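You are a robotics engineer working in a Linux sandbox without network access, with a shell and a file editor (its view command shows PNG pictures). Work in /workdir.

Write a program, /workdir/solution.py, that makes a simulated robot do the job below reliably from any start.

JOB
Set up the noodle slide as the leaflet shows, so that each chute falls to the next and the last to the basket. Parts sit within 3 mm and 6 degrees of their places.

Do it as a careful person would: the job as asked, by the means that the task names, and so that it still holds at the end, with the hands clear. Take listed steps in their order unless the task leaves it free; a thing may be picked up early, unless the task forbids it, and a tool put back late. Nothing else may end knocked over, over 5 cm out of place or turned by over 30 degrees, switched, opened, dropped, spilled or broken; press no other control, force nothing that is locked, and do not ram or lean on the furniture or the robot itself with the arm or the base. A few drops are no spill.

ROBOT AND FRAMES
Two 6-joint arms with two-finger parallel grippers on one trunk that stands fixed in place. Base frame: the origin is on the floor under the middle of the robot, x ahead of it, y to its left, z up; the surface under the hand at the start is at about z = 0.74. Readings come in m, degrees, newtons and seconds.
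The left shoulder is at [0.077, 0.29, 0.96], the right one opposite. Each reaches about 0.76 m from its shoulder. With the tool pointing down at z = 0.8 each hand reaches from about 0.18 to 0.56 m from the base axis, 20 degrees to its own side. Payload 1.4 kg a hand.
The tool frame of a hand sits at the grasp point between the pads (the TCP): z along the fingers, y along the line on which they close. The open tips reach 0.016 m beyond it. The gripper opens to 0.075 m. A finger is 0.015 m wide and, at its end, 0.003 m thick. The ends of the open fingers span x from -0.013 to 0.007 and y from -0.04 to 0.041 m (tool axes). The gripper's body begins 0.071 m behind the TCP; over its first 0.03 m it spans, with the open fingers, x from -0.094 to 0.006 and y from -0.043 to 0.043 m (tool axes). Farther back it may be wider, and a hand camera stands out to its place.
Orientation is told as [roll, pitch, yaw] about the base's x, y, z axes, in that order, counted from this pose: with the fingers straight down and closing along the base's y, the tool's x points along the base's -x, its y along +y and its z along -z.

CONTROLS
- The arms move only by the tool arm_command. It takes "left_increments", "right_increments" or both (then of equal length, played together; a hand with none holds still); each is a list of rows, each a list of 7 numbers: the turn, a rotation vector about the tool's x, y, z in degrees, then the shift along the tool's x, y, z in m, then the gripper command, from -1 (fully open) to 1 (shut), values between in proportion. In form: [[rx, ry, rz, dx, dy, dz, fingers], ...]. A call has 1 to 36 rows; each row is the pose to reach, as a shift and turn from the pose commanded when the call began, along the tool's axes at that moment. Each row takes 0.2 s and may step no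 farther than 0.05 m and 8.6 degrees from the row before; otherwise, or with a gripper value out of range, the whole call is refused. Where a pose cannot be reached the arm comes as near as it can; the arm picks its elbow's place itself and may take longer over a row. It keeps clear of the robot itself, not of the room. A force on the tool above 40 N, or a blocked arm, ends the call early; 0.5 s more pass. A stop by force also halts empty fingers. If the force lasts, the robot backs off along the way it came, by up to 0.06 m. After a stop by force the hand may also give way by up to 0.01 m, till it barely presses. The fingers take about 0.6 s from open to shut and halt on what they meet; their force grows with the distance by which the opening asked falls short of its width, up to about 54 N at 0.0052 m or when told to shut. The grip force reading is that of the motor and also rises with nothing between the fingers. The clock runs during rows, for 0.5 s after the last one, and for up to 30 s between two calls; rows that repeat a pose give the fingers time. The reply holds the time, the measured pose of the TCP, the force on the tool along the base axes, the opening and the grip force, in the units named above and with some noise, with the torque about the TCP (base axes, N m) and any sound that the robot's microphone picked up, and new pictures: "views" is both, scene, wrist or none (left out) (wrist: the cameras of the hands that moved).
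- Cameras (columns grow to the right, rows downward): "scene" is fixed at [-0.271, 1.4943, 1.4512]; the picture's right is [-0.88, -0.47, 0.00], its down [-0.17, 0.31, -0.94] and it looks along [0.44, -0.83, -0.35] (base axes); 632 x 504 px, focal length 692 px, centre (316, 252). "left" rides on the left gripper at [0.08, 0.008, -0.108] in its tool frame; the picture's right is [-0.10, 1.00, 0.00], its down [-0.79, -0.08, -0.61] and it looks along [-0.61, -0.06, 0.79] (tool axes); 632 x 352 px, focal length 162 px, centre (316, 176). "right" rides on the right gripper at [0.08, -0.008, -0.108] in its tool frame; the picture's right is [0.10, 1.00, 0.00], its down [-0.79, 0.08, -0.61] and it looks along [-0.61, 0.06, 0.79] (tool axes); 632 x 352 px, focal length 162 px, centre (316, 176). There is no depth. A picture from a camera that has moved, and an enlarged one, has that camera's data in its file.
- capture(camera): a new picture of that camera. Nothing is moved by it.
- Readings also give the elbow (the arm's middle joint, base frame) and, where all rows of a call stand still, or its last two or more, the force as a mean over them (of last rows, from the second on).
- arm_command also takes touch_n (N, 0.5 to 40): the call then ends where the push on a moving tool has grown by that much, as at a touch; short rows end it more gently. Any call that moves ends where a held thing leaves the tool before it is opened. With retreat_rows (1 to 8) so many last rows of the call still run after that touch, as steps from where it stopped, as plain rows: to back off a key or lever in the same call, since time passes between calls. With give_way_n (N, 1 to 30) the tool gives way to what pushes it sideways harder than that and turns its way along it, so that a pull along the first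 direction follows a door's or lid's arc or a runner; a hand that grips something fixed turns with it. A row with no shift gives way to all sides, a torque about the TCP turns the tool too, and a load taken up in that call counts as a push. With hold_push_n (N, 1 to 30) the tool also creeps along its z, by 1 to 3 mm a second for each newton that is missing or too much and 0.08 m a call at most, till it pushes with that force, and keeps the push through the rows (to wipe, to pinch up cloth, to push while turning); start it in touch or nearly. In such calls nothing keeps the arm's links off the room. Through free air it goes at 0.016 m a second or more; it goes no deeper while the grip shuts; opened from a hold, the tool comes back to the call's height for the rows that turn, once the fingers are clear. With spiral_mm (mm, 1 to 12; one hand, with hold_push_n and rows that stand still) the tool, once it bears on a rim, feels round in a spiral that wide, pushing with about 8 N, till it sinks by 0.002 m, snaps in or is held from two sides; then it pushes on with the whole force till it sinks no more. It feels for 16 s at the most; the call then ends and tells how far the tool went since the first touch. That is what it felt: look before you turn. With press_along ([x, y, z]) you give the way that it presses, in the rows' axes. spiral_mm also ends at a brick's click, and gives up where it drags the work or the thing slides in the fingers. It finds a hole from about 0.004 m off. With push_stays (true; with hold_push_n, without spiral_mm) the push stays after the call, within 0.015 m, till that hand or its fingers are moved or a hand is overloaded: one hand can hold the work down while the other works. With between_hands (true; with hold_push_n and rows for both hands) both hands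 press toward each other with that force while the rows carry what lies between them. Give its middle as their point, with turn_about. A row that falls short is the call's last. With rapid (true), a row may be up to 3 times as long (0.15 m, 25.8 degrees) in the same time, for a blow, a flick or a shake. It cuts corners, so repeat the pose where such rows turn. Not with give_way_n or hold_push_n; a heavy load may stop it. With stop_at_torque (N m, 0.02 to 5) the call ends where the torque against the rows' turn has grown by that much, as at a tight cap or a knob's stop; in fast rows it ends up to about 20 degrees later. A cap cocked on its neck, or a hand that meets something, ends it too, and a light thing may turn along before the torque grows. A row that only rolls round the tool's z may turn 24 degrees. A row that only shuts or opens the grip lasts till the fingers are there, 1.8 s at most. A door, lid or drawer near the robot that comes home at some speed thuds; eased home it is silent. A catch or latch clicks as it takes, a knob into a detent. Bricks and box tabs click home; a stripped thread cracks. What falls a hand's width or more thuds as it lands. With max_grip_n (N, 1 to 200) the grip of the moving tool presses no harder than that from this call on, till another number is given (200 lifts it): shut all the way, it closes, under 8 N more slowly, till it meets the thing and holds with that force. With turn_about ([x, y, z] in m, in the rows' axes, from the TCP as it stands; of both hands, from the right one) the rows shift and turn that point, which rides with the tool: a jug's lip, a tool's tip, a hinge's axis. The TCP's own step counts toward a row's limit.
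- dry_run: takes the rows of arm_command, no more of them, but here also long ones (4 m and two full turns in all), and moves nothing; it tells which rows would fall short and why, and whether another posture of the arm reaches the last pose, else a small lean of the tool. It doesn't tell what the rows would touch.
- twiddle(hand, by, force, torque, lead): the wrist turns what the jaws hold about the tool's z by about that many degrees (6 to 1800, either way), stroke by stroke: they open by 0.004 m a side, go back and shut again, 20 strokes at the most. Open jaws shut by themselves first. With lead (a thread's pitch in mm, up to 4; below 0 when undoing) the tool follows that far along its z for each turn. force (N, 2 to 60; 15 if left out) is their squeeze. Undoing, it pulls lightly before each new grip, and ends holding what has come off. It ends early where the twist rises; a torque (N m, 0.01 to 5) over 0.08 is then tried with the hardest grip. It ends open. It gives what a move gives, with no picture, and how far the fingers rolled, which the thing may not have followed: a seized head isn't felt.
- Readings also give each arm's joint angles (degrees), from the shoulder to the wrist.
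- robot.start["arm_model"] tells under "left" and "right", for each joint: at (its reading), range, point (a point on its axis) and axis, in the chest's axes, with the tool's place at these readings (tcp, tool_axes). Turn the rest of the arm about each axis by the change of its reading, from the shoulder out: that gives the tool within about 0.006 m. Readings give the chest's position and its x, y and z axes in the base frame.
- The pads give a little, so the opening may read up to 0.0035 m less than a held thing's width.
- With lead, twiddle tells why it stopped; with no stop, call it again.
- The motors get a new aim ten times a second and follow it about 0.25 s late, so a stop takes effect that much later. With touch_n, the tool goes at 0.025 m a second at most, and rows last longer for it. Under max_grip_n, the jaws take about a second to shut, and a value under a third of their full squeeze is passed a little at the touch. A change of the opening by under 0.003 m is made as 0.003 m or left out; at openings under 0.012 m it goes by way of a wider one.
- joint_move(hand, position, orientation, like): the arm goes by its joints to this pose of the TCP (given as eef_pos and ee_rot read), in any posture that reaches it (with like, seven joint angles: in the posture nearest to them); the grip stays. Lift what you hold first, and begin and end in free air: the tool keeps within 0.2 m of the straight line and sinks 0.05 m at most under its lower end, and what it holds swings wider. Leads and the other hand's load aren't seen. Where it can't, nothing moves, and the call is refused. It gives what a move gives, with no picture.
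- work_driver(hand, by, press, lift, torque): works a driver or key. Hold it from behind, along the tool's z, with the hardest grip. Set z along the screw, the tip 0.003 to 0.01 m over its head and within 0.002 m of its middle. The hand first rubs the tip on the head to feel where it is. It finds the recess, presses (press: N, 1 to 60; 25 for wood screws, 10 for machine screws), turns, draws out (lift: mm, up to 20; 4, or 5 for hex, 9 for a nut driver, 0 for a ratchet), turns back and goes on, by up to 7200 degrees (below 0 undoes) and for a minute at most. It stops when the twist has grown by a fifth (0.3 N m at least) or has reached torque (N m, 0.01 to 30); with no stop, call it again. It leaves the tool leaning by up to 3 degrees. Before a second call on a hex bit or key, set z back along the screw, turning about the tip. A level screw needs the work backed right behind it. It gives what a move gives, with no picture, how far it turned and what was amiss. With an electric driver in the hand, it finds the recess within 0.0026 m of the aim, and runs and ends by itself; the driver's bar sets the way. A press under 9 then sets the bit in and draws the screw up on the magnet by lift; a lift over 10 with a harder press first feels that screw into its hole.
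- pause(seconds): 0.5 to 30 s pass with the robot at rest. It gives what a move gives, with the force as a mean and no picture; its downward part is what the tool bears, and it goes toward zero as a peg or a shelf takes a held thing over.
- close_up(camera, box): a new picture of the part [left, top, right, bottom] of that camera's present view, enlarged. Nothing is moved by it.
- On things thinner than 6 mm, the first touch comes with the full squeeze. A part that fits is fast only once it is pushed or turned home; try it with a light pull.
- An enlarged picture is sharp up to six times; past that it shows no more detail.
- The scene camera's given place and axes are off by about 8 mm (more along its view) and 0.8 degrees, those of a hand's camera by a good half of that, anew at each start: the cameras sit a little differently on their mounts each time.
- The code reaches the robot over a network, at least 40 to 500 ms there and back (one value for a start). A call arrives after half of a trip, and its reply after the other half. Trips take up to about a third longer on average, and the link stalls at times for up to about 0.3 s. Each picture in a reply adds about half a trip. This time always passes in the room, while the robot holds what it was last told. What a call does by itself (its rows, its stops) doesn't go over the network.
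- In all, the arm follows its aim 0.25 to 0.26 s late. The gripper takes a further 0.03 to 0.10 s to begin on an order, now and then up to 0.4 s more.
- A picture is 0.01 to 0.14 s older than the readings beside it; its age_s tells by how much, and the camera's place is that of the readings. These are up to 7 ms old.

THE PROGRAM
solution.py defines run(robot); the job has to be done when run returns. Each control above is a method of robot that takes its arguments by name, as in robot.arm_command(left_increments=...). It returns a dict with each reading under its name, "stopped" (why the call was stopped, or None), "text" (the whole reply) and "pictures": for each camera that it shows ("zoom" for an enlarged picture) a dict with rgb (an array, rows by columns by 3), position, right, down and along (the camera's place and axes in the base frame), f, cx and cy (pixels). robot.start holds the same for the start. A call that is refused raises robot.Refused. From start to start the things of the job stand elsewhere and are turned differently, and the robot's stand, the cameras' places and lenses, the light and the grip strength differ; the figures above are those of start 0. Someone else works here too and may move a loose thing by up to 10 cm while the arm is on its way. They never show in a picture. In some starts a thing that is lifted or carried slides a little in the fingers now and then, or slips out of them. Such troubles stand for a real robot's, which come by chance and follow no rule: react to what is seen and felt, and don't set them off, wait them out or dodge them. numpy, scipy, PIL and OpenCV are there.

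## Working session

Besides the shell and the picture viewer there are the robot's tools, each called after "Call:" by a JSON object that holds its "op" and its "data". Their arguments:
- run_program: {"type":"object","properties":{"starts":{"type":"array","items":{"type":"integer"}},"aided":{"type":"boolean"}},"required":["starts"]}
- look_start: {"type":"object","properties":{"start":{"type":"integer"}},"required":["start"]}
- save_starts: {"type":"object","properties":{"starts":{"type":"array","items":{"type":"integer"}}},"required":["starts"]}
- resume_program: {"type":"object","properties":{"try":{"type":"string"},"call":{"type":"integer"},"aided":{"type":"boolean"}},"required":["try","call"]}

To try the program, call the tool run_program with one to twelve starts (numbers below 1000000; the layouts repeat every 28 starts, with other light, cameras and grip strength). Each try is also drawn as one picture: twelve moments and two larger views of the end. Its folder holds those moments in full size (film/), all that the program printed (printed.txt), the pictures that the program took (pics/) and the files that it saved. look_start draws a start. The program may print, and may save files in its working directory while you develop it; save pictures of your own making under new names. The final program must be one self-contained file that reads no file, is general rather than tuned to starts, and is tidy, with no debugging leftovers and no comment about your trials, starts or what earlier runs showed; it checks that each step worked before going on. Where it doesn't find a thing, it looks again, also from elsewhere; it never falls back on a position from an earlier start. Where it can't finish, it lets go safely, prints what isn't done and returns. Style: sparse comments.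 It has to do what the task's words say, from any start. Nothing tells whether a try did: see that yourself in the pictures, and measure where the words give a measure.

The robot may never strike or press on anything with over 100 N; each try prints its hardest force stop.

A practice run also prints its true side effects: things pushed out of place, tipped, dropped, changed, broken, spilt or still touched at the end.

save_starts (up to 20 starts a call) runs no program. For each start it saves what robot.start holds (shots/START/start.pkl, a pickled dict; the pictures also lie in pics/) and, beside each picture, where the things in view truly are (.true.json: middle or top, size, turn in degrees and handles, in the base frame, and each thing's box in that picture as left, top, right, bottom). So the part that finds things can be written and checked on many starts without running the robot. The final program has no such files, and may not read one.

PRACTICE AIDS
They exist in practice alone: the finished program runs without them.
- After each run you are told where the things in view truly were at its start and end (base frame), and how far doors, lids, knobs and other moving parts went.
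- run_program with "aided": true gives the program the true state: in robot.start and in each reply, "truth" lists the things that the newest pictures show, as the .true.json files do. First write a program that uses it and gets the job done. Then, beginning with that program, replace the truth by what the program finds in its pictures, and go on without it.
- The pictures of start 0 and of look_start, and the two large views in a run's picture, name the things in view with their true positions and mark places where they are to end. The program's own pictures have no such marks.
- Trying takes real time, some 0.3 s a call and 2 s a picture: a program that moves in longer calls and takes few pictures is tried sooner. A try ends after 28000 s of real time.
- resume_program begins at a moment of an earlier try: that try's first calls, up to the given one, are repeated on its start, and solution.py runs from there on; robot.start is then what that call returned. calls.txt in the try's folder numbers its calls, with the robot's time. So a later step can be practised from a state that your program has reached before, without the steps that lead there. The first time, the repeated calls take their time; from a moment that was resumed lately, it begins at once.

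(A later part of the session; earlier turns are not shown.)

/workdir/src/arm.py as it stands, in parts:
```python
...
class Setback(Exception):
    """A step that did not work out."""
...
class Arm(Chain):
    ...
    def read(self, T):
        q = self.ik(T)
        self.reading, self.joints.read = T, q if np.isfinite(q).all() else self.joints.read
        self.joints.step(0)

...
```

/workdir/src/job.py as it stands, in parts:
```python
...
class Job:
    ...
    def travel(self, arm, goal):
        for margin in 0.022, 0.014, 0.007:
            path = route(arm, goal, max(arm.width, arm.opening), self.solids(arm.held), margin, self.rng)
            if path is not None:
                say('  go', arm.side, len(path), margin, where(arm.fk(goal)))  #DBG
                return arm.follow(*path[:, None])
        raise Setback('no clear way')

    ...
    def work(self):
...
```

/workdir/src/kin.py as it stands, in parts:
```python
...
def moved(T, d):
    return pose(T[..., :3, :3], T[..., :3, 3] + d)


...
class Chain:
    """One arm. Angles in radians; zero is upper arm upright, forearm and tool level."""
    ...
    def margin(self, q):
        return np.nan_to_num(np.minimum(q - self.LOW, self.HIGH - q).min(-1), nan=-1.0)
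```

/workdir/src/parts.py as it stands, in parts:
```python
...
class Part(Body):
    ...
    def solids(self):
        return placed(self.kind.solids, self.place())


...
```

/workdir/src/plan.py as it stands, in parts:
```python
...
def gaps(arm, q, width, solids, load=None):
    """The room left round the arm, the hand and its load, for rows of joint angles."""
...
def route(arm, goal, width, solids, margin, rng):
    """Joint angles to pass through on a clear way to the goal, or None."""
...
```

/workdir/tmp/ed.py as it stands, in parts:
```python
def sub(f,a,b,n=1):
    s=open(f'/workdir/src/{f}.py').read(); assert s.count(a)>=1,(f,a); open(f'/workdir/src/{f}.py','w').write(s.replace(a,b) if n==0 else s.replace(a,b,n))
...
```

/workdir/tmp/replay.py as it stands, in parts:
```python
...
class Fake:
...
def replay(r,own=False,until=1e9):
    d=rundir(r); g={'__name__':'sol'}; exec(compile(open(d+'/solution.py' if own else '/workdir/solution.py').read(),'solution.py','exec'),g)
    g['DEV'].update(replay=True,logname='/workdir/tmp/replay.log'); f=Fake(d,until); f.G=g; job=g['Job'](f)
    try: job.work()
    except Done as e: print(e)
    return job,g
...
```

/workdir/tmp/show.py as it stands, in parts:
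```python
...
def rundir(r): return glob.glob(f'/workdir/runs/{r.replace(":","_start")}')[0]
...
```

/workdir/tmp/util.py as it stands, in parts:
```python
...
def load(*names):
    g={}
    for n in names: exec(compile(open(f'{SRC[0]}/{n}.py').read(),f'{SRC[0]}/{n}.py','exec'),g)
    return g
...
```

```bash
cd /workdir; cat src/seek.py src/plan.py src/dev.py; cat sm lg
```

```text
# ------------------------------------------------------------- finding things

def sharpness(difference, level):
    contrast = difference / (6 + 0.07 * level)
    return contrast ** 2 / (1 + contrast ** 2)


class Survey:
    """Several views laid over each other on level planes: where edges and paints agree, something stands."""
    CELL, LAYER, BINS, TOP = 0.0025, 0.006, 8, 0.07

    def __init__(self, views, low, high):
        self.views, self.layers = views, {}
        self.cells = np.stack(np.meshgrid(*[np.arange(a, b, self.CELL) for a, b in zip(low, high)], indexing='ij'), -1)
        self.size = self.cells.shape[:2]
        self.likeness, self.clear = [likeness(v.smooth, v.grey) for v in views], []
        for view in views:
            clear = np.ones(view.rgb.shape[:2], np.float32)
            for body in view.screen:
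                for triangle in view.project(apply(body.place(), body.shape.tris)):
                    cv2.fillConvexPoly(clear, triangle.astype(np.int32), 0)
            self.clear.append(cv2.erode(clear, np.ones((9, 9)), borderValue=0))

    def showing(self, part):
        return [view for view in self.views if view.inside(view.project(apply(part.T, part.shape.middle)), -60)]

    def sights(self, z):
        """For each view: the block of cells it shows at this height, their pixels, and how much it counts there."""
        points = np.dstack([self.cells, np.full(self.size, z)])
        for k, view in enumerate(self.views):
            pixels, eye = view.project(points).astype(np.float32), view.camera.place()[:3, 3]
            weight = cv2.remap(self.clear[k], pixels, None, cv2.INTER_NEAREST) * ramp(norm(points - eye), 0.75, 0.3)
            for block in ndimage.find_objects((weight > 0).astype(int)):
                yield k, block, points[block], np.ascontiguousarray(pixels[block]), weight[block].astype(np.float32)

    def layer(self, n):
        """Maps of edges in each direction, then of each paint; from 0 to 255."""
        if n not in self.layers:
            total, count = np.zeros(self.size + (self.BINS + PAINTS,), np.float32), np.full(self.size, 0.02, np.float32)
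            turn = np.arange(self.BINS) * math.pi / self.BINS
            for k, block, _, pixels, weight in self.sights(TABLE + n * self.LAYER):
                rgb = cv2.remap(self.views[k].smooth, pixels, None, cv2.INTER_LINEAR, borderMode=cv2.BORDER_REPLICATE)
                gx, gy = (cv2.Sobel(rgb, -1, *order, scale=0.25) for order in ((0, 1), (1, 0)))
                way = np.arctan2(2 * (gx * gy).sum(2), (gx * gx - gy * gy).sum(2)) / 2
                steep = norm(np.hypot(gx, gy))
                edges = sharpness(steep, rgb.mean(2))[..., None] * np.cos(way[..., None] - turn, dtype=np.float32) ** 12
                edges = cv2.dilate(edges * (steep > 0.6 * cv2.dilate(steep, np.ones((3, 3))))[..., None], np.ones((3, 3)))
                paints = self.likeness[k][tuple(np.clip(pixels + 0.5, 0, self.views[k].size - 1).astype(int).T[::-1])].swapaxes(0, 1)
                paints[..., OTHER] = np.minimum(edges[..., :3].max(2), edges[..., 3:6].max(2))
                total[block] += weight[..., None] * np.dstack([np.maximum(edges - 0.5 * np.roll(edges, self.BINS // 2, 2), 0), paints])
                count[block] += weight
            self.layers[n] = np.ascontiguousarray(np.moveaxis(255 * total / count[..., None], 2, 0), np.uint8)
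        return self.layers[n]

    def gather(self, points, channels, level):
        """The mean of the maps at these offsets from every cell."""
        total, (w, h) = np.zeros(self.size, np.uint16), self.size
        for (i, j), z, channel in zip(np.round(points[:, :2] / self.CELL).astype(int), points[:, 2], channels):
            if abs(i) < w and abs(j) < h:
                maps = self.layer(round((level + z - TABLE) / self.LAYER))[:, max(i, 0):w + min(i, 0), max(j, 0):h + min(j, 0)]
                total[max(-i, 0):w + min(-i, 0), max(-j, 0):h + min(-j, 0)] += maps[channel].max(0)
        return total / np.float32(255 * len(points))

    def scores(self, kind, rest, level):
        """How well the thing's outline from above and its paint suit each cell, for some yaws."""
        above = View(dict(rgb=np.zeros((400, 400, 3)), f=2000, cx=200, cy=200), Body(pose(np.diag([1, -1, -1]), 3 * EZ)), None)
        body = Body(rest, kind.shape)
        outline = Outline(above, body, [body], 3)
        rim, core = apply(rest, outline.P), apply(rest, kind.core)
        some = np.flatnonzero(outline.rim & (rim[:, 2] < self.TOP))
        some, core = some[::len(some) // 80 + 1], core[core[:, 2] < self.TOP]
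        rim, core, ways = rim[some], core[::len(core) // 40 + 1], np.arctan2(-outline.normal[some, 1], outline.normal[some, 0])
        span = np.diff(kind.yaws)[0] / (len(kind.turns) if abs(rest[2, 2]) > 0.99 else 1)
        yaws = kind.yaws[0] + np.linspace(0, span, int(span * norm(rim[:, :2]).max() / 0.006) + 2)[:-1]
        paints = [[self.BINS + p for p in kind.paints]] * len(core)
        for yaw in yaws:
            bins = np.round((ways + yaw) * self.BINS / math.pi).astype(int)[:, None] % self.BINS
            R = about(EZ, yaw)
            yield yaw, self.gather(rim @ R.T, bins, level) * self.gather(core @ R.T, paints, level)

    def poles(self, radius, level):
        """How much each cell looks like the foot of a white pole."""
        total, count = np.zeros(self.size, np.float32), np.full(self.size, 3, np.float32)
        for z in np.arange(0.03, 0.18, 0.025):
            for k, block, points, _, weight in self.sights(level + z):
                view = self.views[k]
                across = unit(np.cross(points - view.camera.place()[:3, 3], EZ))
                inner, outer = (radius - 0.002) * across, (radius + 0.002) * across
                a, b, c, d, middle, above = (
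                    cv2.remap(view.smooth, view.project(points + step).astype(np.float32), None, cv2.INTER_LINEAR)
                    for step in (-outer, -inner, inner, outer, 0, 0.012 * EZ))
                sides = np.minimum(sharpness(norm(a - b), b.mean(2)), sharpness(norm(d - c), c.mean(2)))
                even = 1 - sharpness(norm(middle - above), middle.mean(2))
                pole = sides * even * likeness(middle, view.grey)[..., WHITE] * ramp(np.minimum(b, c).mean(2) / (middle.mean(2) + 1), 0.3, 0.6)
                total[block] += weight * cv2.dilate(pole, np.ones((3, 3)))
                count[block] += weight
        yield 0.0, total / count

    def guesses(self, kind, rest, level):
        """The likeliest places, each with a score and its likeliest poses."""
        standing = kind is RISER and rest[2, 2] > 0.9
        yaws, scores = zip(*(self.poles(kind.shape.high[0], level) if standing else self.scores(kind, rest, level)))
        scores = ndimage.gaussian_filter(np.array(scores), (0, 0.7, 0.7))
        best = scores.max(0)
        peaks = np.argwhere((best == ndimage.maximum_filter(best, 9)) & (best > 0.1))
        for i, j in peaks[np.argsort(-best[tuple(peaks.T)])[:80]]:
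            near = scores[:, max(i - 4, 0):i + 5, max(j - 4, 0):j + 5]
            by_yaw = near.max((1, 2))
            tops = np.flatnonzero((by_yaw == ndimage.maximum_filter(by_yaw, 5, mode='wrap')) & (by_yaw > 0.7 * best[i, j]))
            tops = tops[np.argsort(-by_yaw[tops])[:2]]
            cells = [np.unravel_index(near[k].argmax(), near.shape[1:]) + np.maximum((i - 4, j - 4), 0) for k in tops]
            yield best[i, j], [upright((*self.cells[tuple(c)], level), yaws[k]) @ rest for k, c in zip(tops, cells)]


def level_at(points, things):
    """The height of the highest floor under these points."""
    return TABLE + max([t.kind.floor for t in things
                        if (np.abs(apply(inv(t.T), points)[..., :2]) < t.shape.high[:2]).all(-1).any()] + [0])


def overlap(part, things):
    points = apply(part.place(), part.kind.core)
    return max([np.mean(distance(points, block) < 0.001) for thing in things if thing is not part
                for block in thing.solids() if not thing.kind.floor or thing.kind is BASE] + [0])


def settle(views, things, part, starts, doubt, reaches):
    """Moves a part to the best fit from several starts."""
    tries, bodies = [], [t for t in things if t is not part] + [part]
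    for part.T in starts:
        fit(views, bodies, [part], [part], doubt, reaches)
        tries.append((part.detail, dict(vars(part))))
    vars(part).update(max(tries, key=lambda t: t[0])[1])
    return part


def tumble(views, things, part):
    """Tries a part as leaning on something. Gives the doubt that goes with that, if it then suits the views better."""
    before, floor = dict(vars(part)), apply(part.T, part.shape.points)[:, 2].min()
    place, doubt = np.r_[apply(part.T, part.shape.middle)[:2], floor], level_doubt(part.T, [0.008, 0.008, 0.005], [12, 12, 15])
    tips = rot(np.r_[grid(*[[-0.35, 0, 0.35]] * 2, [0]), grid(*[[-0.12, 0.12]] * 2, [0])])
    settle(views, things, part, [moved(part.kind.resting(R @ part.T[:3, :3]), place) for R in tips], doubt, (20, 10, 5, 3))
    if part.detail > before['detail'] + 0.06 and apply(part.T, part.shape.points)[:, 2].min() > TABLE - 0.005:
        return doubt
    vars(part).update(before)


def candidates(survey, things, kind, rest, height, most):
    for score, starts in survey.guesses(kind, rest, height):
        part = Part(kind, starts[0])
        centre = apply(part.T, kind.shape.middle)
        level = level_at(centre if kind in STOCK else apply(part.T, kind.core), things)
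        starts = [moved(T, (level - height) * EZ) for T in starts]
        part.T = starts[0]
        if abs(level - height) < 0.01 and overlap(part, things) < 0.1 and (level == TABLE or kind in STOCK):
            doubt = level_doubt(part.T, [0.006, 0.006, 0.002], [1.5, 1.5, 15])
            yield settle(survey.showing(part), things, part, starts, doubt, (10, 5, 3))
            most -= 1
            if not most:
                return


def find(survey, things, kind, count, enough):
    """Adds up to `count` things of a kind; it is sought lying in other ways, on the base or leaning only if need be."""
    found, parts = [], []

    def accept(least):
        parts.sort(key=lambda part: -part.match)
        for part in parts:
            if len(found) < count and part.match > least and part.seen > 30 and part not in found and overlap(part, found) < 0.1:
                found.append(part)

    for rests, height in (kind.rests[:1], 0.003), (kind.rests[1:], 0.003), (kind.rests * (kind in STOCK), BASE.floor):
        if len(found) < count:
            parts += [part for rest in rests for part in candidates(survey, things + found, kind, rest, TABLE + height, count - len(found) + 3)]
            accept(0.75)
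    if len(found) < count and kind in STOCK:
        for part in [part for part in parts if part not in found and overlap(part, found) < 0.1][:count - len(found) + 3]:
            tumble(survey.showing(part), things + found, part)
    accept(enough)
    say('find', kind.name, *['%.2f%s%s' % (p.match, where(p.T), '*' * (p in found)) for p in parts[:count + 2] if p.match > 0.4])  #DBG
    things += found


# ---------------------------------------------------------------------- planning

BACK, LIFT, SAG, HOP = 0.06, 0.028, 0.015, 7.0
FURNITURE = [solid(2000, 2000, 0, 1000 * TABLE), solid(168, 450, 0, 868), rod(60, 0, 2000),
             rod(70, 0, 1000, (60, 300)), rod(70, 0, 1000, (60, -300))]


def gaps(arm, q, width, solids, load=None):
    """The room left round the arm, the hand and its load, for rows of joint angles."""
    (centres, radii), n = arm.balls(q, width), len(arm.BALLS)
    groups = [(centres[:, :n], radii[:n]), (centres[:, n:], radii[n:])]
    if load:
        skin = apply(arm.fk(q) @ load.T, load.kind.skin)
        groups += [(skin, 0.005), (skin - SAG * EZ, 0.005)]
    return np.min([clearance(c, r, solids) for c, r in groups], 0)


def rate(arm, tools, openings, entry, solids):
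    """The cost of working at each tool pose: coming or going along the fingers, and straight up or down."""
    ways = [tools, moved(tools, 0.006 * EZ), moved(tools, (entry + LIFT) * EZ), tools @ shift(z=-BACK / 2), tools @ shift(z=-BACK)]
    q, cost = arm.ik(np.stack(ways, 1)), np.full(len(tools), np.inf)
    margin = arm.margin(q).min(1)
    for opening in np.unique(openings):
        k = np.flatnonzero((margin > rad(3)) & (openings == opening))
        if len(k):
            gap = gaps(arm, q[k].reshape(-1, 6), opening, solids).reshape(len(k), -1)
            tight = ramp(gap[:, 1:].min(1), 0.01, 0) ** 2 + ramp(margin[k], rad(18), rad(3)) ** 2
            tight += ramp(q[k, :, 2].min(1), rad(-38), rad(-67)) ** 2
            cost[k] = np.where(gap.min(1) > 0, 5 * tight, np.inf)
    return cost


def grasp_costs(arm, kind, T, solids, dearest=np.inf):
    costs, k = np.full(len(kind.costs), np.inf), kind.costs < dearest
    costs[k] = rate(arm, T @ kind.grasps[k], kind.openings[k], kind.entry, solids) + kind.costs[k] / 2
    return costs


def by_family(kind, costs):
    """The least cost among grasps that the part's symmetry makes alike."""
    least = np.full(kind.family.max() + 1, np.inf)
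    np.minimum.at(least, kind.family, costs)
    return least


def spots(part, things, rests):
    """Free places, spread over the trays and the table's front, where a part can be set down."""
    kind, others = part.kind, [t for t in things if t is not part]
    solids, out = [block for t in others for block in t.solids()], []
    for rest in rests:
        span = 2 * math.pi / (len(kind.turns) if abs(rest[2, 2]) > 0.99 else 1)
        for yaw in np.arange(0, span - 0.01, rad(45)):
            places = grid(np.arange(0.29, 0.62, 0.02), np.arange(-0.5, 0.51, 0.02), [TABLE])
            places[:, 2] = [level_at(p, others) for p in places]
            poses = upright(places, yaw) @ rest
            skin = apply(poses, kind.skin)
            strip = (places[:, 0] < 0.38) & (np.abs(places[:, 1]) < 0.35) & (skin[..., 0].min(1) > 0.26)
            usable = np.where(places[:, 2] > TABLE, places[:, 2] < TABLE + 0.01, strip)
            room = clearance(skin + 0.001 * EZ, 0, solids)
            skin[..., 2] = TABLE + 0.04
            free = np.where(usable & (room > 0), clearance(skin, 0, solids, 0.06), 0)
            for _ in range(8):
                k = free.argmax()
                if free[k] > 0.015:
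                    out.append(poses[k])
                    free[norm(places - places[k]) < 0.11] = 0
    return out


def plan(arms, things, parts, slot, shunned=()):
    """The first stage of the cheapest way of one of the parts to the slot: part, arm, grasp, and a stop if it needs one."""
    best = np.inf, None
    for rests, dearest, content in (0, 1, 1.5), (0, 9, HOP + 1), (1, 3, 3 * HOP), (4, 9, 0):
        for part in parts:
            kind, solids = part.kind, FURNITURE + [block for t in things if t is not part for block in t.solids()]
            poses = [part.place(), slot] + spots(part, things, kind.rests[:rests] if kind is not RISER else [])
            costs = np.array([[grasp_costs(arm, kind, T, solids, dearest) for T in poses] for arm in arms])
            costs[:, 1] += 3 * HOP * kind.rough
            for arm, grasp in shunned:
                costs[arms.index(arm), 0] += 6 * (norm(offset(grasp, part.place() @ kind.grasps) * [30, 30, 30, 3, 3, 3]) < 1)
            least = np.array([[by_family(kind, row) for row in rows] for rows in costs])
            stage = np.array([(least[:, [k]] + least).min((0, 2)) for k in range(len(poses))]) + HOP
            left = csgraph.dijkstra(np.where(np.isfinite(stage), stage, 0), indices=1)
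            total = costs[:, :1] + least[..., kind.family] + np.r_[np.inf, left[1:]][:, None]
            a, k, g = np.unravel_index(total.argmin(), total.shape)
            best = min(best, (total[a, k, g], (part, arms[a], g, poses[k] if k > 1 else None)), key=lambda b: b[0])
            if rests and best[0] < content:
                break
        if best[0] < content:
            break
    return best


def route(arm, goal, width, solids, margin, rng):
    """Joint angles to pass through on a clear way to the goal, or None."""
    load, count, ends = arm.held, 240, np.array([arm.q, goal])
    stir = rng.normal(size=(count, 6)) * rad([15, 25, 20, 10, 15, 15]) * rng.uniform(0.1, 1, (count, 1))
    stir[:, 1] = -np.abs(stir[:, 1])
    stir[:, 3] -= (stir[:, 1] + stir[:, 2]) * rng.uniform(0.3, 1, count)
    nodes = ends[0] + np.outer(rng.uniform(-0.5, 1.5, count).clip(0, 1), ends[1] - ends[0]) + stir
    ways_out = np.r_[np.outer([0.03, 0.06, 0.09], EZ), rng.uniform((-0.09, -0.06, 0), (0.02, 0.06, 0.1), (12, 3))]
    nodes = np.concatenate([nodes, *arm.ik(moved(arm.fk(ends), ways_out[:, None]))])
    nodes = nodes[arm.margin(nodes) > rad(6)]
    tips, room = arm.fk(ends)[:, :3, 3], gaps(arm, ends, width, solids, load) - 0.002

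    def tipped(q):
        return tilt_of(arm.fk(q) @ load.T) if load and load.kind is DISH else np.zeros(len(q))

    def clear(q):
        need = (room + 10 * margin * norm(arm.fk(q)[:, None, :3, 3] - tips)).min(1).clip(max=margin)
        return (gaps(arm, q, width, solids, load) >= need) & (tipped(q) < tipped(ends).max() + rad(15))

    nodes = np.r_[ends, nodes[clear(nodes)]]
    places = arm.fk(nodes)[:, :3, 3]
    length = norm(places[:, None] - places) + 0.15 * norm(nodes[:, None] - nodes)
    low = ramp(places[:, 2] - TABLE, 0.13, 0.05)
    cost, checked = length + 0.04 + 1.5 * (low[:, None] + low) * norm(places[:, None, :2] - places[:, :2]), set()
    for _ in range(400):
        far, onward = csgraph.dijkstra(cost, indices=1, return_predecessors=True)
        if not np.isfinite(far[0]):
            break
        path = [0]
        while path[-1] != 1:
            path.append(onward[path[-1]])
        for a, b in zip(path, path[1:]):
            if (a, b) not in checked and not clear(np.linspace(nodes[a], nodes[b], int(length[a, b] / 0.012) + 3)).all():
                cost[a, b] = cost[b, a] = 0
                break
            checked.add((a, b))
        else:
            return nodes[path[1:]]


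import pickle as _pickle, time as _time, io as _io
np.set_printoptions(precision=2,suppress=True,linewidth=220)
_LOG=[None]; _T0=_time.time(); DEV={'rounds':9,'calls':0,'pics':0,'truth':{}, 'time':0}
def say(*a):
    if _LOG[0] is None: _LOG[0]=open(DEV.get('logname','log.txt'),'w')
    print('[%d p%d %ds]'%(DEV['calls'],DEV['pics'],_time.time()-_T0),*[round(float(x),2) if isinstance(x,(float,np.floating)) else x for x in a],file=_LOG[0],flush=True)
def mmdeg(d): return (np.asarray(d)*[1000,1000,1000,57.3,57.3,57.3]).round(1)
def sd(C): return mmdeg(np.sqrt(np.diag(C)))
def where(T): return '(%.0f %.0f %.0f y%.0f t%.0f)'%(*(1000*T[:3,3]),deg(yaw_of(T)),deg(tilt_of(T)))
def keep(name,x): DEV.setdefault('kept',{}).setdefault(name,[]).append(x)
class Recorder:
    def __init__(s,robot):
        s.robot,s.start,s.Refused,s.out=robot,robot.start,robot.Refused,open('calls.pkl','wb'); s.write('start',{},robot.start)
    def write(s,name,kw,r):
        d=dict(r); d['pictures']={k:{**p,'rgb':None} for k,p in (r.get('pictures') or {}).items()}
        _pickle.dump((name,kw,d),s.out); s.out.flush()
        if r.get('truth'): DEV['truth']=r['truth']
    def __getattr__(s,name):
        def call(**kw):
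            r=getattr(s.robot,name)(**kw); DEV['calls']+=1; DEV['pics']+=len(r.get('pictures') or {}); s.write(name,kw,r)
            for p in (r.get('pictures') or {}).values(): p['n']=DEV['calls']
            if name=='arm_command':
                t=[l for l in r['text'].split('\n') if not l.startswith(('left_','right_','time','chest')) and 'joints allow' not in l and 'stops so far' not in l]
                if t or r['stopped']: say('  NOTE',r['stopped'],str(t)[:300])
            return r
        return call
PATIENCE=8
_run=run
def run(robot):
    try: _run(robot if DEV.get('replay') else Recorder(robot))
    except BaseException:
        import traceback; say(traceback.format_exc()); raise
    finally:
        if 'kept' in DEV and not DEV.get('replay'): _pickle.dump(DEV['kept'],open('kept.pkl','wb'))
_NAMES={'post':'post piece','cup':'dipping cup','dish':'spring onion dish','pump':'water pump','basket':'noodle basket','chute':'bamboo chute','riser':'riser pipe','base':'noodle slide base'}
def true_of(part,base):
    """estimate minus truth, in the base's frame"""
    T=DEV['truth']; ts=[t for v in (T.values() if isinstance(T,dict) else [T]) for t in (v['things'] if isinstance(v,dict) else v)] if T else []
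    for t in ts:
        if t['name']==_NAMES['base']: DEV['tb']=t
    ts=[t for t in ts if t['name']==_NAMES.get(part.kind.name)]
    if not ts or 'tb' not in DEV: return ''
    B=upright((*DEV['tb']['centre'][:2],0.74),rad(DEV['tb']['yaw'])); P=B@inv(base.place())@part.place(); c=apply(P,part.shape.middle)
    t=min(ts,key=lambda t:norm(c-t['centre']))
    return 'ERR(%.0f %.0f %.0f y%.0f t%.0f/%s)'%(*(1000*(c-t['centre'])),wrap(deg(yaw_of(P))-t['yaw'],360/len(part.kind.turns)),deg(tilt_of(P)),t.get('tilt'))
def snap(job,views,sought):
    if DEV.get('replay'): return
    if 'snaps' not in DEV: DEV['snaps']=open('snaps.pkl','wb')
    for v in views:
        scr=[('palm' if b.shape is PALM else 'cam' if b.shape is CAMERA_HOUSING else 2*abs(b.shape.points[:,1]).min(),b.place()) for b in v.screen]
        _pickle.dump((v.n,v.camera.place(),v.f,v.centre,v.grey,scr,[(t.kind.name,t.place(),t in sought) for t in job.things]),DEV['snaps'])
    DEV['snaps'].flush()
#!/bin/bash
# sm RUN : setbacks of each start
for d in /workdir/runs/$1_start*; do echo "== ${d##*start} $(tail -1 $d/log.txt | cut -d']' -f1)] $(grep -E 'SETBACK|GONE|LAG|Error' $d/log.txt | sed -E 's/^\[([0-9]+) p[0-9]+ [0-9]+s\] +(SETBACK )?(the )?/\1 /' | cut -c1-50 | head -14 | tr '\n' ';')"; done
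#!/bin/bash
# lg RUN:START from to [regex] : log lines by call number
d=runs/${1/:/_start}
awk -v a=$2 -v b=$3 '{n=substr($1,2)+0; if(n>=a&&n<=b)print}' /workdir/$d/log.txt | grep -v 'stops so far' | grep -E "${4:-.}" | sed -E 's/^\[([0-9]+) p[0-9]+ [0-9]+s\] +/\1 /; s/ +/ /g; s/\[ /[/g; s/ \]/]/g' | cut -c1-${W:-150} | head -${N:-45}
```

```bash
cd /workdir; tail -60 solution.py; ls runs | tail -30; cat tmp/tr.py; cat tmp/ed.py
```

```text
import numpy as np
from scipy.spatial.transform import Rotation
def run(robot):
    log=open('log.txt','w'); S={'open':0.0}
    def P(R=np.eye(3),p=(0,0,0)): T=np.eye(4); T[:3,:3]=R; T[:3,3]=p; return T
    H=P(Rotation.from_euler('xyz',robot.start['right_ee_rot'],degrees=True).as_matrix()@np.diag([-1,1,-1.]),robot.start['right_eef_pos']); S['T']=H
    def things(T): return [t for v in (T.values() if isinstance(T,dict) else [T]) for t in (v['things'] if isinstance(v,dict) else v)]
    def lean():
        g={t['name']:t for t in things(S['r']['truth'])}
        return np.round(1000*(np.array(g['riser pipe']['centre'])-g['water pump']['centre'])).astype(int).tolist(), g['riser pipe']['tilt'], g['water pump']['centre'], g['water pump']['tilt']
    def to(T,n=5,rest=3):
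        D=np.linalg.inv(S['T'])@T; d=np.r_[np.degrees(Rotation.from_matrix(D[:3,:3]).as_rotvec()),D[:3,3]]; S['T']=T
        S['r']=robot.arm_command(right_increments=[[*(d*min(1,(k+1)/n)).tolist(),1-2*S['open']/0.075] for k in range(n+rest)])
    def tilted(T,ax,ay):
        c=T[:3,3]-(0,0,0.205); R=Rotation.from_rotvec(np.radians([-ay,ax,0])).as_matrix(); return P(R,c-R@c)@T
    def say(*a): print(*a,file=log,flush=True)
    to(H,1); say('begin',lean())
    for back,end in (4,0),(4,-0.5),(4,0.3),(3,0),(5,0),(4,-1),(4,0):
        to(tilted(H,0,-back),8); a=lean()
        to(tilted(H,0,end),8); b=lean()
        S['open']=0.0235; to(S['T'],1); c=lean(); S['open']=0.036; to(S['T'],1); d=lean(); robot.pause(seconds=30); to(S['T'],1); e=lean()
        say(back,end,'back',a,'held',b[:2],'open',c[:2],d[:2],'later',e)
        l=e[0]; to(tilted(H,l[0]*0.56,l[1]*0.56)); S['open']=0; to(S['T'],1,5); w=S['r']['right_width']; to(H); say('   regrip',w,lean())
016_start13
016_start2
016_start5
016_start7
017_start0
018_start0
018_start4
018_start7
019_start0
019_start1
019_start13
019_start4
019_start5
019_start9
020_start0
020_start1
020_start13
020_start4
020_start5
020_start7
021_start0
021_start1
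021_start10
021_start13
021_start4
021_start5
021_start6
021_start7
022_start4
023_start4
from show import *
def things_of(T): return [t for v in (T.values() if isinstance(T,dict) else [T]) for t in (v['things'] if isinstance(v,dict) else v)]
if __name__=='__main__':
  for r in sys.argv[1:]:
    d=rundir(r); last=None; out=[]; pump=None
    for i,(n,kw,rep) in enumerate(stream(d+'/calls.pkl')):
        if not rep.get('truth'): continue
        ts=things_of(rep['truth'])
        for t in ts:
            if t['name']=='water pump': pump=t
        for t in ts:
            if t['name']=='riser pipe' and pump:
                v=tuple(np.round(1000*(np.array(t['centre'])-pump['centre'])).astype(int).tolist())+(t['tilt'],)
                if v!=last and abs(v[0])<15 and abs(v[1])<15 and v[2]<120: out.append('%d:%d,%d,%d t%d'%(i,*v))
                last=v; break
    print(r,*out,sep=' | ')
def sub(f,a,b,n=1):
    s=open(f'/workdir/src/{f}.py').read(); assert s.count(a)>=1,(f,a); open(f'/workdir/src/{f}.py','w').write(s.replace(a,b) if n==0 else s.replace(a,b,n))
def between(f,a,b,new):
    s=open(f'/workdir/src/{f}.py').read(); i=s.index(a); j=s.index(b,i) if b else len(s); open(f'/workdir/src/{f}.py','w').write(s[:i]+new+s[j:])
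```

```bash
cd /workdir; N=40 ./lg 021:0 500 530; echo; ./sm 021; cat runs/023_start4/log.txt | cut -c1-200 | head -8
```

```text
503 stock middle chute 0.88 756
503 seated? middle chute [0.3 -0.2 0.3 0.4 0.2 -0.8] 0.88 755 ERR(-0 0 1 y0 t0/0)
503 aim 12 post right 1.05 (581 -426 746 y45 t0) lean 52.6 26.0 False
503 go left 1 0.02 (350 435 1173 y25 t105)
504 go right 1 0.02 (503 -407 880 y-14 t153)
506 inspect 0.99 144 [-2. 0.6 -0.2 -0. 0.3 -2.] (579 -427 745 y43 t1) ERR(1 0 1 y0 t1/0)
507 near riser 0.88 144
507 PICK 12 post right 1.03 (579 -427 745 y43 t1) lean 52.3 26.0 False
507 go right 2 0.02 (533 -437 812 y11 t128)
509 close 0.98 128 [-1.5 -0.4 -0.7 0.3 -0. 0.1] (578 -428 745 y43 t0) ERR(1 -1 0 y0 t0/0)
511 reach [2.8 -1.8 0.6 0.1 -0.3 -0.6] [0.4 -0.6 1.2 0.1 0. 0.1]
512 width 25.6 26.0
513 gripped 0.93 [1.4 1.2 -0.3 0.2 -0.4 -0.4] [0.6 0.4 0.2 0.3 0.5 1.1]
514 put post slot 0.18
514 SETBACK no clear way
514 put post slot 0.18
514 SETBACK no clear way
514 put post slot 0.18
514 SETBACK no clear way
514 put post (578 -428 745 y43 t0) 0.18
514 go right 1 0.02 (580 -429 816 y11 t128)
516 in hand [0.74 0.69 0.69] 3 0.98 [0.8 -0. -0.7 0. 0.2 -0.]
517 rehearse 14.5 [-2.3 1.1 16.2 0.4 0.6 -0.1] True [-0.1 0.4 1.6]
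518 rehearse 9.0 [0.7 0.9 8.7 0.1 -0.1 0.] True [-0.1 -1. 1.4]
519 creep 6.0 [0.2 0.2 5.5 0.1 -0.1 0.] [-0.3 -0.7 1.8]
520 step 3.0 [-0.3 1.4 1.2 0.2 0.1 0.1] [-4. 1.1 1.7]
521 step -0.0 [-0.1 0.6 -0.7 0.1 -0. 0.] [-3.4 1.1 5.1]
523 aim 12 post right 3.9 (578 -428 745 y43 t0) lean 52.4 26.0 False
523 go right 2 0.02 (501 -409 880 y-14 t153)
525 inspect 0.98 139 [2.2 -0.8 0.6 -0.2 0. -0.4] (581 -427 745 y42 t1) ERR(2 -0 1 y-0 t1/0)
526 near riser 0.91 131
526 PICK 12 post right 5.26 (580 -427 745 y43 t1) lean 52.66 26.0 False
526 go right 2 0.02 (535 -414 804 y-18 t128)
528 close 0.97 128 [0.1 0.8 -0.6 0.2 0.1 0.1] (580 -427 745 y43 t1) ERR(1 0 0 y1 t1/0)
530 reach [1.3 -0.9 -0.7 0. 0. -0.2] [4. -0.5 3. -0.2 -0.7 0.2]

== 0 [713 p227 1205s] 514 no clear way;514 no clear way;514 no clear way;
== 1 [696 p241 1043s] 108 dish has been moved;
== 10 [877 p321 1435s] 597 spout is not seen clearly;631 spout is not seen clearly;684 spout is not seen clearly;718 spout is not seen clearly;770 spout is not seen clearly;804 spout is not seen clearly;838 spout is not seen clearly;872 spout is not seen clearly;
== 13 [709 p253 1318s] 547 spout has been moved;636 place of the spout is not where it was;661 spout is not seated;
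== 4 [713 p226 1146s] 
== 5 [867 p320 1330s] 546 spout is not seen clearly;580 spout is not seen clearly;614 spout is not seen clearly;666 spout is not seen clearly;700 spout is not seen clearly;819 spout is not seated;
== 6 [1046 p330 1502s] 678 riser does not go in;719 riser is not seated;802 spout is not seated;903 spout is not seated;951 place of the spout is not where it was;977 spout is not seated;1007 no spout within reach;1041 spout is not seen clearly;
== 7 [878 p286 1237s] 127 pump is not seated;206 pump is not seated;830 spout is not seated;
begin ([-1, 0, 115], 0, [0.577, -0.097, 0.771], 0)
4 0 back ([-1, -6, 115], 4, [0.577, -0.097, 0.771], 0) held ([0, 1, 115], 0) open ([0, 0, 115], 0) ([0, 0, 115], 0) later ([0, 0, 115], 0, [0.577, -0.097, 0.771], 0)
   regrip 0.0204 ([0, 0, 115], 0, [0.577, -0.097, 0.771], 0)
4 -0.5 back ([0, -4, 115], 3, [0.577, -0.097, 0.771], 0) held ([-1, 0, 115], 0) open ([0, 1, 115], 1) ([0, 1, 115], 1) later ([0, 1, 115], 1, [0.577, -0.097, 0.771], 0)
   regrip 0.0202 ([1, 2, 115], 2, [0.577, -0.096, 0.771], 0)
4 0.3 back ([1, -4, 115], 2, [0.577, -0.096, 0.771], 0) held ([0, 1, 115], 1) open ([0, 1, 115], 1) ([0, 1, 115], 1) later ([0, 1, 115], 1, [0.577, -0.096, 0.771], 0)
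   regrip 0.0202 ([1, 1, 115], 1, [0.577, -0.096, 0.771], 0)
3 0 back ([1, -2, 115], 1, [0.577, -0.096, 0.771], 0) held ([1, 0, 115], 1) open ([0, 0, 115], 0) ([0, 0, 115], 0) later ([0, 0, 115], 0, [0.577, -0.096, 0.771], 0)
```

```bash
cd /workdir; cat tmp/show.py tmp/replay.py tmp/bl.py; cat tmp/util.py | head -60
```

```text
# show.py run n n n ... : overlays of the fitted outlines (yellow = matched)
from util import *
import os
G=load('kin','shape','colour','fit','parts'); globals().update(G)
KINDS={k.name:k for k in (*STOCK,*FIXTURES,BASE)}
def stream(path):
    out=[]; f=open(path,'rb')
    while True:
        try: out.append(pickle.load(f))
        except Exception: return out
def rundir(r): return glob.glob(f'/workdir/runs/{r.replace(":","_start")}')[0]
_F={}
def picfile(d,n,k='zoom'):
    if n==0: return f'{d}/pics/000_{k}.png'
    if d not in _F:
        ns=[i for i,c in enumerate(stream(d+'/calls.pkl')) if i and c[2]['pictures']]
        fs=sorted({int(os.path.basename(f).split('_')[0]) for f in glob.glob(d+'/pics/*.png')}-{0})
        _F[d]=dict(zip(ns,fs))
    return f'{d}/pics/{_F[d][n]:03d}_{k}.png'
def scene_of(d,n,snaps=None):
    sn=[s for s in (snaps or stream(d+'/snaps.pkl')) if s[0]==n]
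    rgb=np.array(Image.open(picfile(d,n)).convert('RGB'))
    if not sn: return rgb,None,None
    _,T,f,c,grey,scr,ths=sn[-1]
    v=View(dict(rgb=rgb,f=f,cx=c[0]+.5,cy=c[1]+.5),Body(T),grey,[Body(P,PALM if k=='palm' else CAMERA_HOUSING if k=='cam' else fingers_shape(k)) for k,P in scr])
    things=[Part(KINDS[k],P) for k,P,_ in ths]
    return v,things,[t for t,x in zip(things,ths) if x[2]]
if __name__=='__main__':
    d=rundir(sys.argv[1]); snaps=stream(d+'/snaps.pkl'); ims=[]
    for n in map(int,sys.argv[2:]):
        v,things,sought=scene_of(d,n,snaps)
        im=v if things is None else overlay(G,v,things,sought)
        if im.shape[0]>352 and len(sys.argv)>4: im=cv2.resize(im,None,fx=352/504,fy=352/504,interpolation=cv2.INTER_AREA)
        cv2.putText(im,str(n),(4,16),0,0.6,(255,0,0),2); ims.append(im)
    mont(ims,2,'/workdir/tmp/a.png')
# replay.py run [own] : runs solution.py (or the run's own) on the recorded replies
from show import *
class Done(BaseException): pass
class Fake:
    class Refused(Exception): pass
    def __init__(s,d,until=1e9):
        s.d,s.calls,s.n,s.until=d,stream(d+'/calls.pkl'),0,until; s.start=s.fill(0)
    def fill(s,n):
        r=s.calls[n][2]
        for k,p in r['pictures'].items(): p['rgb']=np.array(Image.open(picfile(s.d,n,k)).convert('RGB')); p['n']=n
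        return r
    def __getattr__(s,name):
        def call(**kw):
            s.n+=1
            if s.n>=len(s.calls) or s.n>s.until: raise Done('end')
            if s.calls[s.n][0]!=name: raise Done('diverged at %d'%s.n)
            r=s.fill(s.n); D=s.G['DEV']; D['calls']=s.n; D['truth']=r.get('truth') or D['truth']; return r
        return call
def replay(r,own=False,until=1e9):
    d=rundir(r); g={'__name__':'sol'}; exec(compile(open(d+'/solution.py' if own else '/workdir/solution.py').read(),'solution.py','exec'),g)
    g['DEV'].update(replay=True,logname='/workdir/tmp/replay.log'); f=Fake(d,until); f.G=g; job=g['Job'](f)
    try: job.work()
    except Done as e: print(e)
    return job,g
if __name__=='__main__': replay(sys.argv[1],len(sys.argv)>2)
import sys,glob,re,collections
c=collections.defaultdict(list)
for run in sys.argv[1:]:
  for d in sorted(glob.glob(f'/workdir/runs/{run}_start*')):
    cur=None
    for l in open(d+'/log.txt'):
        m=re.search(r'\] put (.*) slot',l)
        if m: cur=[d.split('start')[1],0,0]; c[m.group(1).split()[-1]].append(cur)
        elif '] put ' in l: cur=None
        if cur and 'BLOCKED' in l: cur[1]+=1
        if cur and 'rehearse' in l: cur[2]+=1
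for k,v in c.items(): print(k,len(v),'rehearsals %.1f'%(sum(x[2] for x in v)/len(v)),'blocked:',*['s%s:%d'%(x[0],x[1]) for x in v if x[1]])
import sys, json, pickle, glob
sys.path.insert(0,'/workdir/src')
import numpy as np, cv2
from PIL import Image
np.set_printoptions(precision=4,suppress=True,linewidth=200)
def loadpic(path):
    d=json.load(open(path.replace('.png','.json')))
    d={k:(np.array(v) if isinstance(v,list) else v) for k,v in d.items()}
    d['rgb']=np.array(Image.open(path).convert('RGB')); return d
def mont(ims,n,out):
    h=max(i.shape[0] for i in ims); w=max(i.shape[1] for i in ims)
    M=np.zeros((h*((len(ims)+n-1)//n),w*n,3),np.uint8)
    for k,i in enumerate(ims): M[(k//n)*h:(k//n)*h+i.shape[0],(k%n)*w:(k%n)*w+i.shape[1]]=i
    Image.fromarray(M).save(out)
SRC=['/workdir/src']
def load(*names):
    g={}
    for n in names: exec(compile(open(f'{SRC[0]}/{n}.py').read(),f'{SRC[0]}/{n}.py','exec'),g)
    return g
def campose(p):
    T=np.eye(4); R=np.c_[p['right'],p['down'],p['along']]; U,_,V=np.linalg.svd(R); T[:3,:3]=U@V; T[:3,3]=p['position']; return T
def overlay(G,view,bodies,sought=None,scale=1,crop=None):
    im=cv2.resize(view.rgb,None,fx=scale,fy=scale,interpolation=cv2.INTER_CUBIC)
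    for b in (sought or bodies):
        o=G['Outline'](view,b,bodies)
        if not len(o): continue
        o.search(4); w,_=o.pull(np.zeros(len(o)),1.0)
        for p,ww in zip(o.p,w):
            q=np.round((p+0.5)*scale-0.5).astype(int)
            cv2.circle(im,tuple(int(v) for v in q),1 if scale>1 else 0,(255,255,0) if ww>0.5 else (255,0,255),-1)
    return im
```

```bash
cd /workdir/tmp; cat > nc.py <<'E'
from replay import *
import time
d=rundir('021:0'); g={'__name__':'sol'}; src=open(d+'/solution.py').read()
src=src.replace("        raise Setback('no clear way')","        raise Stop((self,arm,goal))")
class Stop(BaseException): pass
g['Stop']=Stop
exec(compile(src,'solution.py','exec'),g)
g['DEV'].update(replay=True,logname='/workdir/tmp/replay.log'); f=Fake(d); f.G=g; job=g['Job'](f)
try: job.work()
except Stop as e:
    job,arm,goal=e.args[0]
    pickle.dump(dict(q=arm.q,goal=goal,width=max(arm.width,arm.opening),solids=job.solids(arm.held),T=arm.held.T,side=arm.side,kind=arm.held.kind.name),open('nc.pkl','wb'))
    print(np.degrees(arm.q),np.degrees(goal))
E
time timeout 570 python nc.py
```

```text
[-19.76  41.58  10.59  -9.39 -24.68 -21.45] [ 26.31  51.37 -36.48  27.53 -25.17 -21.45]
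real	1m28.194s
user	1m57.870s
sys	0m0.660s
```

```bash
cd /workdir/tmp; cat > nc2.py <<'E'
from util import *
G=load('kin','shape','colour','fit','parts','arm','seek','plan'); globals().update(G)
D=pickle.load(open('nc.pkl','rb'))
class A(Arm):
    def __init__(s): Chain.__init__(s,-1); s.held=Part(POST,D['T'])
    q=D['q']
arm=A(); ends=np.array([D['q'],D['goal']])
print(arm.fk(ends)[:,:3,3], gaps(arm,ends,D['width'],D['solids'],arm.held), gaps(arm,ends,D['width'],D['solids']))
for k,T in enumerate(arm.fk(ends)):
    for w in [(0,0,.01),(0,0,.02),(0,0,.03),(0,0,.06),(0,0,.09),(-.03,0,0),(-.03,0,.03),(-.06,0,.03),(-.06,0,.06),(-.09,0,.06)]:
        q=arm.ik(moved(T,np.array(w)))[None]; print(k,w,deg(arm.margin(q)).round(1),gaps(arm,q,D['width'],D['solids'],arm.held) if np.isfinite(q).all() else None)
import time
for m in .022,.014,.007:
    t=time.time(); print(m,[route(arm,D['goal'],D['width'],D['solids'],m,np.random.default_rng(s)) is not None for s in range(6)],time.time()-t)
E
python nc2.py
```

```text
[[ 0.5822 -0.4293  0.8133]
 [ 0.5923  0.0258  0.9336]] [0.0129 0.0083] [0.0129 0.03  ]
0 (0, 0, 0.01) [63.3] [0.0129]
0 (0, 0, 0.02) [63.3] [0.0129]
0 (0, 0, 0.03) [63.3] [0.0129]
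0 (0, 0, 0.06) [63.3] [0.019]
0 (0, 0, 0.09) [63.3] [0.0236]
0 (-0.03, 0, 0) [62.3] [0.0161]
0 (-0.03, 0, 0.03) [62.3] [0.03]
0 (-0.06, 0, 0.03) [59.5] [0.03]
0 (-0.06, 0, 0.06) [61.2] [0.03]
0 (-0.09, 0, 0.06) [54.6] [0.03]
1 (0, 0, 0.01) [31.2] [0.0183]
1 (0, 0, 0.02) [28.7] [0.0283]
1 (0, 0, 0.03) [25.8] [0.03]
1 (0, 0, 0.06) [13.7] [0.03]
1 (0, 0, 0.09) [-57.3] None
1 (-0.03, 0, 0) [47.8] [0.0142]
1 (-0.03, 0, 0.03) [42.1] [0.03]
1 (-0.06, 0, 0.03) [54.] [0.03]
1 (-0.06, 0, 0.06) [47.8] [0.03]
1 (-0.09, 0, 0.06) [58.2] [0.03]
0.022 [False, False, False, False, False, False] 24.798519372940063
0.014 [False, False, False, False, True, False] 25.352681875228882
0.007 [False, False, False, False, False, True] 23.631444692611694
```

```bash
cd /workdir/tmp; cat > e1.py <<'E'
from ed import *
sub('plan',"""                cost[a, b] = cost[b, a] = 0
                break""","""                cost[a, b] = cost[b, a] = np.inf
                cost[[a, b]] += 0.03
                cost[:, [a, b]] += 0.03
                break""")
E
python e1.py; cat >> nc2.py <<'E'
for s in range(4):
    p=route(arm,D['goal'],D['width'],D['solids'],.022,np.random.default_rng(s)); print(None if p is None else arm.fk(p)[:,:3,3].round(2).tolist())
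print([(b[0][:3,3].round(3),b[1]) for b in D['solids'] if b[0][2,3]+b[1][2]>0.88][3:])
E
python nc2.py | tail -9
```

```text
1 (-0.09, 0, 0.06) [58.2] [0.03]
0.022 [True, True, True, True, True, True] 8.632592916488647
0.014 [True, True, True, True, True, True] 7.713009834289551
0.007 [True, True, True, True, True, True] 5.4220356941223145
[[0.54, -0.45, 1.07], [0.59, 0.03, 0.93]]
[[0.49, -0.41, 0.95], [0.59, 0.03, 0.93]]
[[0.5, -0.4, 0.98], [0.59, 0.03, 0.93]]
[[0.49, -0.41, 0.88], [0.56, 0.02, 0.95], [0.59, 0.03, 0.93]]
[(array([ 0.807, -0.035,  0.873]), array([0.008, 0.212, 0.15 ])), (array([ 0.596, -0.377,  0.849]), array([0.0075, 0.0075, 0.1025])), (array([0.436, 0.064, 0.849]), array([0.007, 0.02 , 0.085])), (array([0.436, 0.065, 0.842]), array([0.014 , 0.0195, 0.085 ])), (array([0.533, 0.122, 0.871]), array([0.014, 0.014, 0.009])), (array([0.532, 0.122, 0.899]), array([0.007, 0.02 , 0.085])), (array([0.533, 0.122, 0.892]), array([0.014 , 0.0195, 0.085 ]))]
```

```bash
cd /workdir; N=70 W=110 ./lg 021:7 60 128 'step|BLOCK|measured|pressed|seated|in hand|creep|put|PICK'
```

```text
66 put pump slot 0.45
70 in hand [0.73 0.72 0.72] 3 0.96 [0.2 0.2 -0.5 -0. -0.4 0.1]
70 measured 0.90/592 0.97/1090 [0.1 0.1 0.1 0.1 0.1 0.1] ERR(1 -1 1 y0 t2/2)
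76 in hand [0.77 0.72 0.72] 3 0.94 [0.2 -0. -0.4 0.1 -0.4 -0.1]
76 measured 0.87/500 0.97/636 [0.1 0.1 0.1 0.1 0.1 0.1] ERR(1 -1 1 y1 t0/0)
79 creep 16.5 [-0.5 -0.5 16.5 0. 0.3 0.1] [-0.8 -0.1 3.8]
81 creep 16.5 [-0. 0.4 16.4 0.1 0.2 0.2] [0.9 0.3 1.3]
82 step 13.5 [-0.2 1.2 15.7 0.1 0.1 0.2] [-0.6 -1. 10.]
83 step 10.5 [0.6 3.1 12.4 0.6 0.1 0.1] [0.7 1.1 10.7]
85 in hand [0.57 0.74 0.74] 3 0.96 SLID [0.5 -0.1 0.7 0.2 -6.5 -0.6]
85 measured 0.90/441 0.98/648 [0.1 0.1 0.1 0.1 0.1 0.1] ERR(1 -1 0 y0 t5/5)
85 pressed [0.3 -1.3 13.4 -5.4 0. -0.7]
85 BLOCKED [-0.01 0.39]
89 in hand [0.77 0.72 0.72] 3 0.94 [0.2 -0. -0.5 0.3 -0.8 0.1]
89 measured 0.90/480 0.90/683 [0.1 0.1 0.1 0.1 0.1 0.1] ERR(0 -1 1 y1 t1/1)
101 creep 16.5 [0.3 0.3 16.6 0.2 0. 0.1] [-0.5 -0.1 0.6]
102 step 13.5 [0.4 0.4 15. 0.3 0. -0.3] [-0.5 0.2 10.9]
103 step 10.5 [0.5 2.3 13.2 0.7 0.1 -0.3] [-0.4 0.7 10.5]
103 BLOCKED [0.34 -0.65]
107 in hand [0.6 0.73 0.73] 3 0.94 SLID [0.2 -0. 0.6 0.1 -5.3 0.]
107 measured 0.88/486 0.91/693 [0.1 0.1 0.1 0.1 0.1 0.1] ERR(1 -2 1 y0 t5/5)
114 creep 16.5 [-0.8 0.1 16.4 -0.2 0.2 -0.1] [-1.9 -1.8 5.8]
116 creep 16.5 [0.4 -0.4 16.8 -0.1 0.1 -0.2] [-1. 0.3 0.3]
117 step 13.5 [0.1 -0.4 16.1 -0.1 0.1 -0.3] [0.2 -0.4 9.3]
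118 step 10.5 [0.5 1.7 13.2 0.6 0.2 -0.3] [-1.6 0.6 10.4]
119 step 7.5 [0.9 3.6 10.6 1. 0.3 -0.2] [-1.3 1. 11.7]
120 step 4.5 [1.1 5.3 8.2 1.4 0.3 -0.2] [-1.8 0.4 12.2]
121 step 1.5 [1.6 7.3 4.8 2. 0.2 -0.1] [-2.4 1.2 11.1]
122 step -1.5 [1.7 8.5 2.6 2.2 0.2 -0.1] [-1.8 1.1 10.7]
123 step -4.5 [1.7 9.1 1.1 2.4 0.2 -0.1] [-2.6 -1.3 21.6]
127 SETBACK the pump is not seated
```

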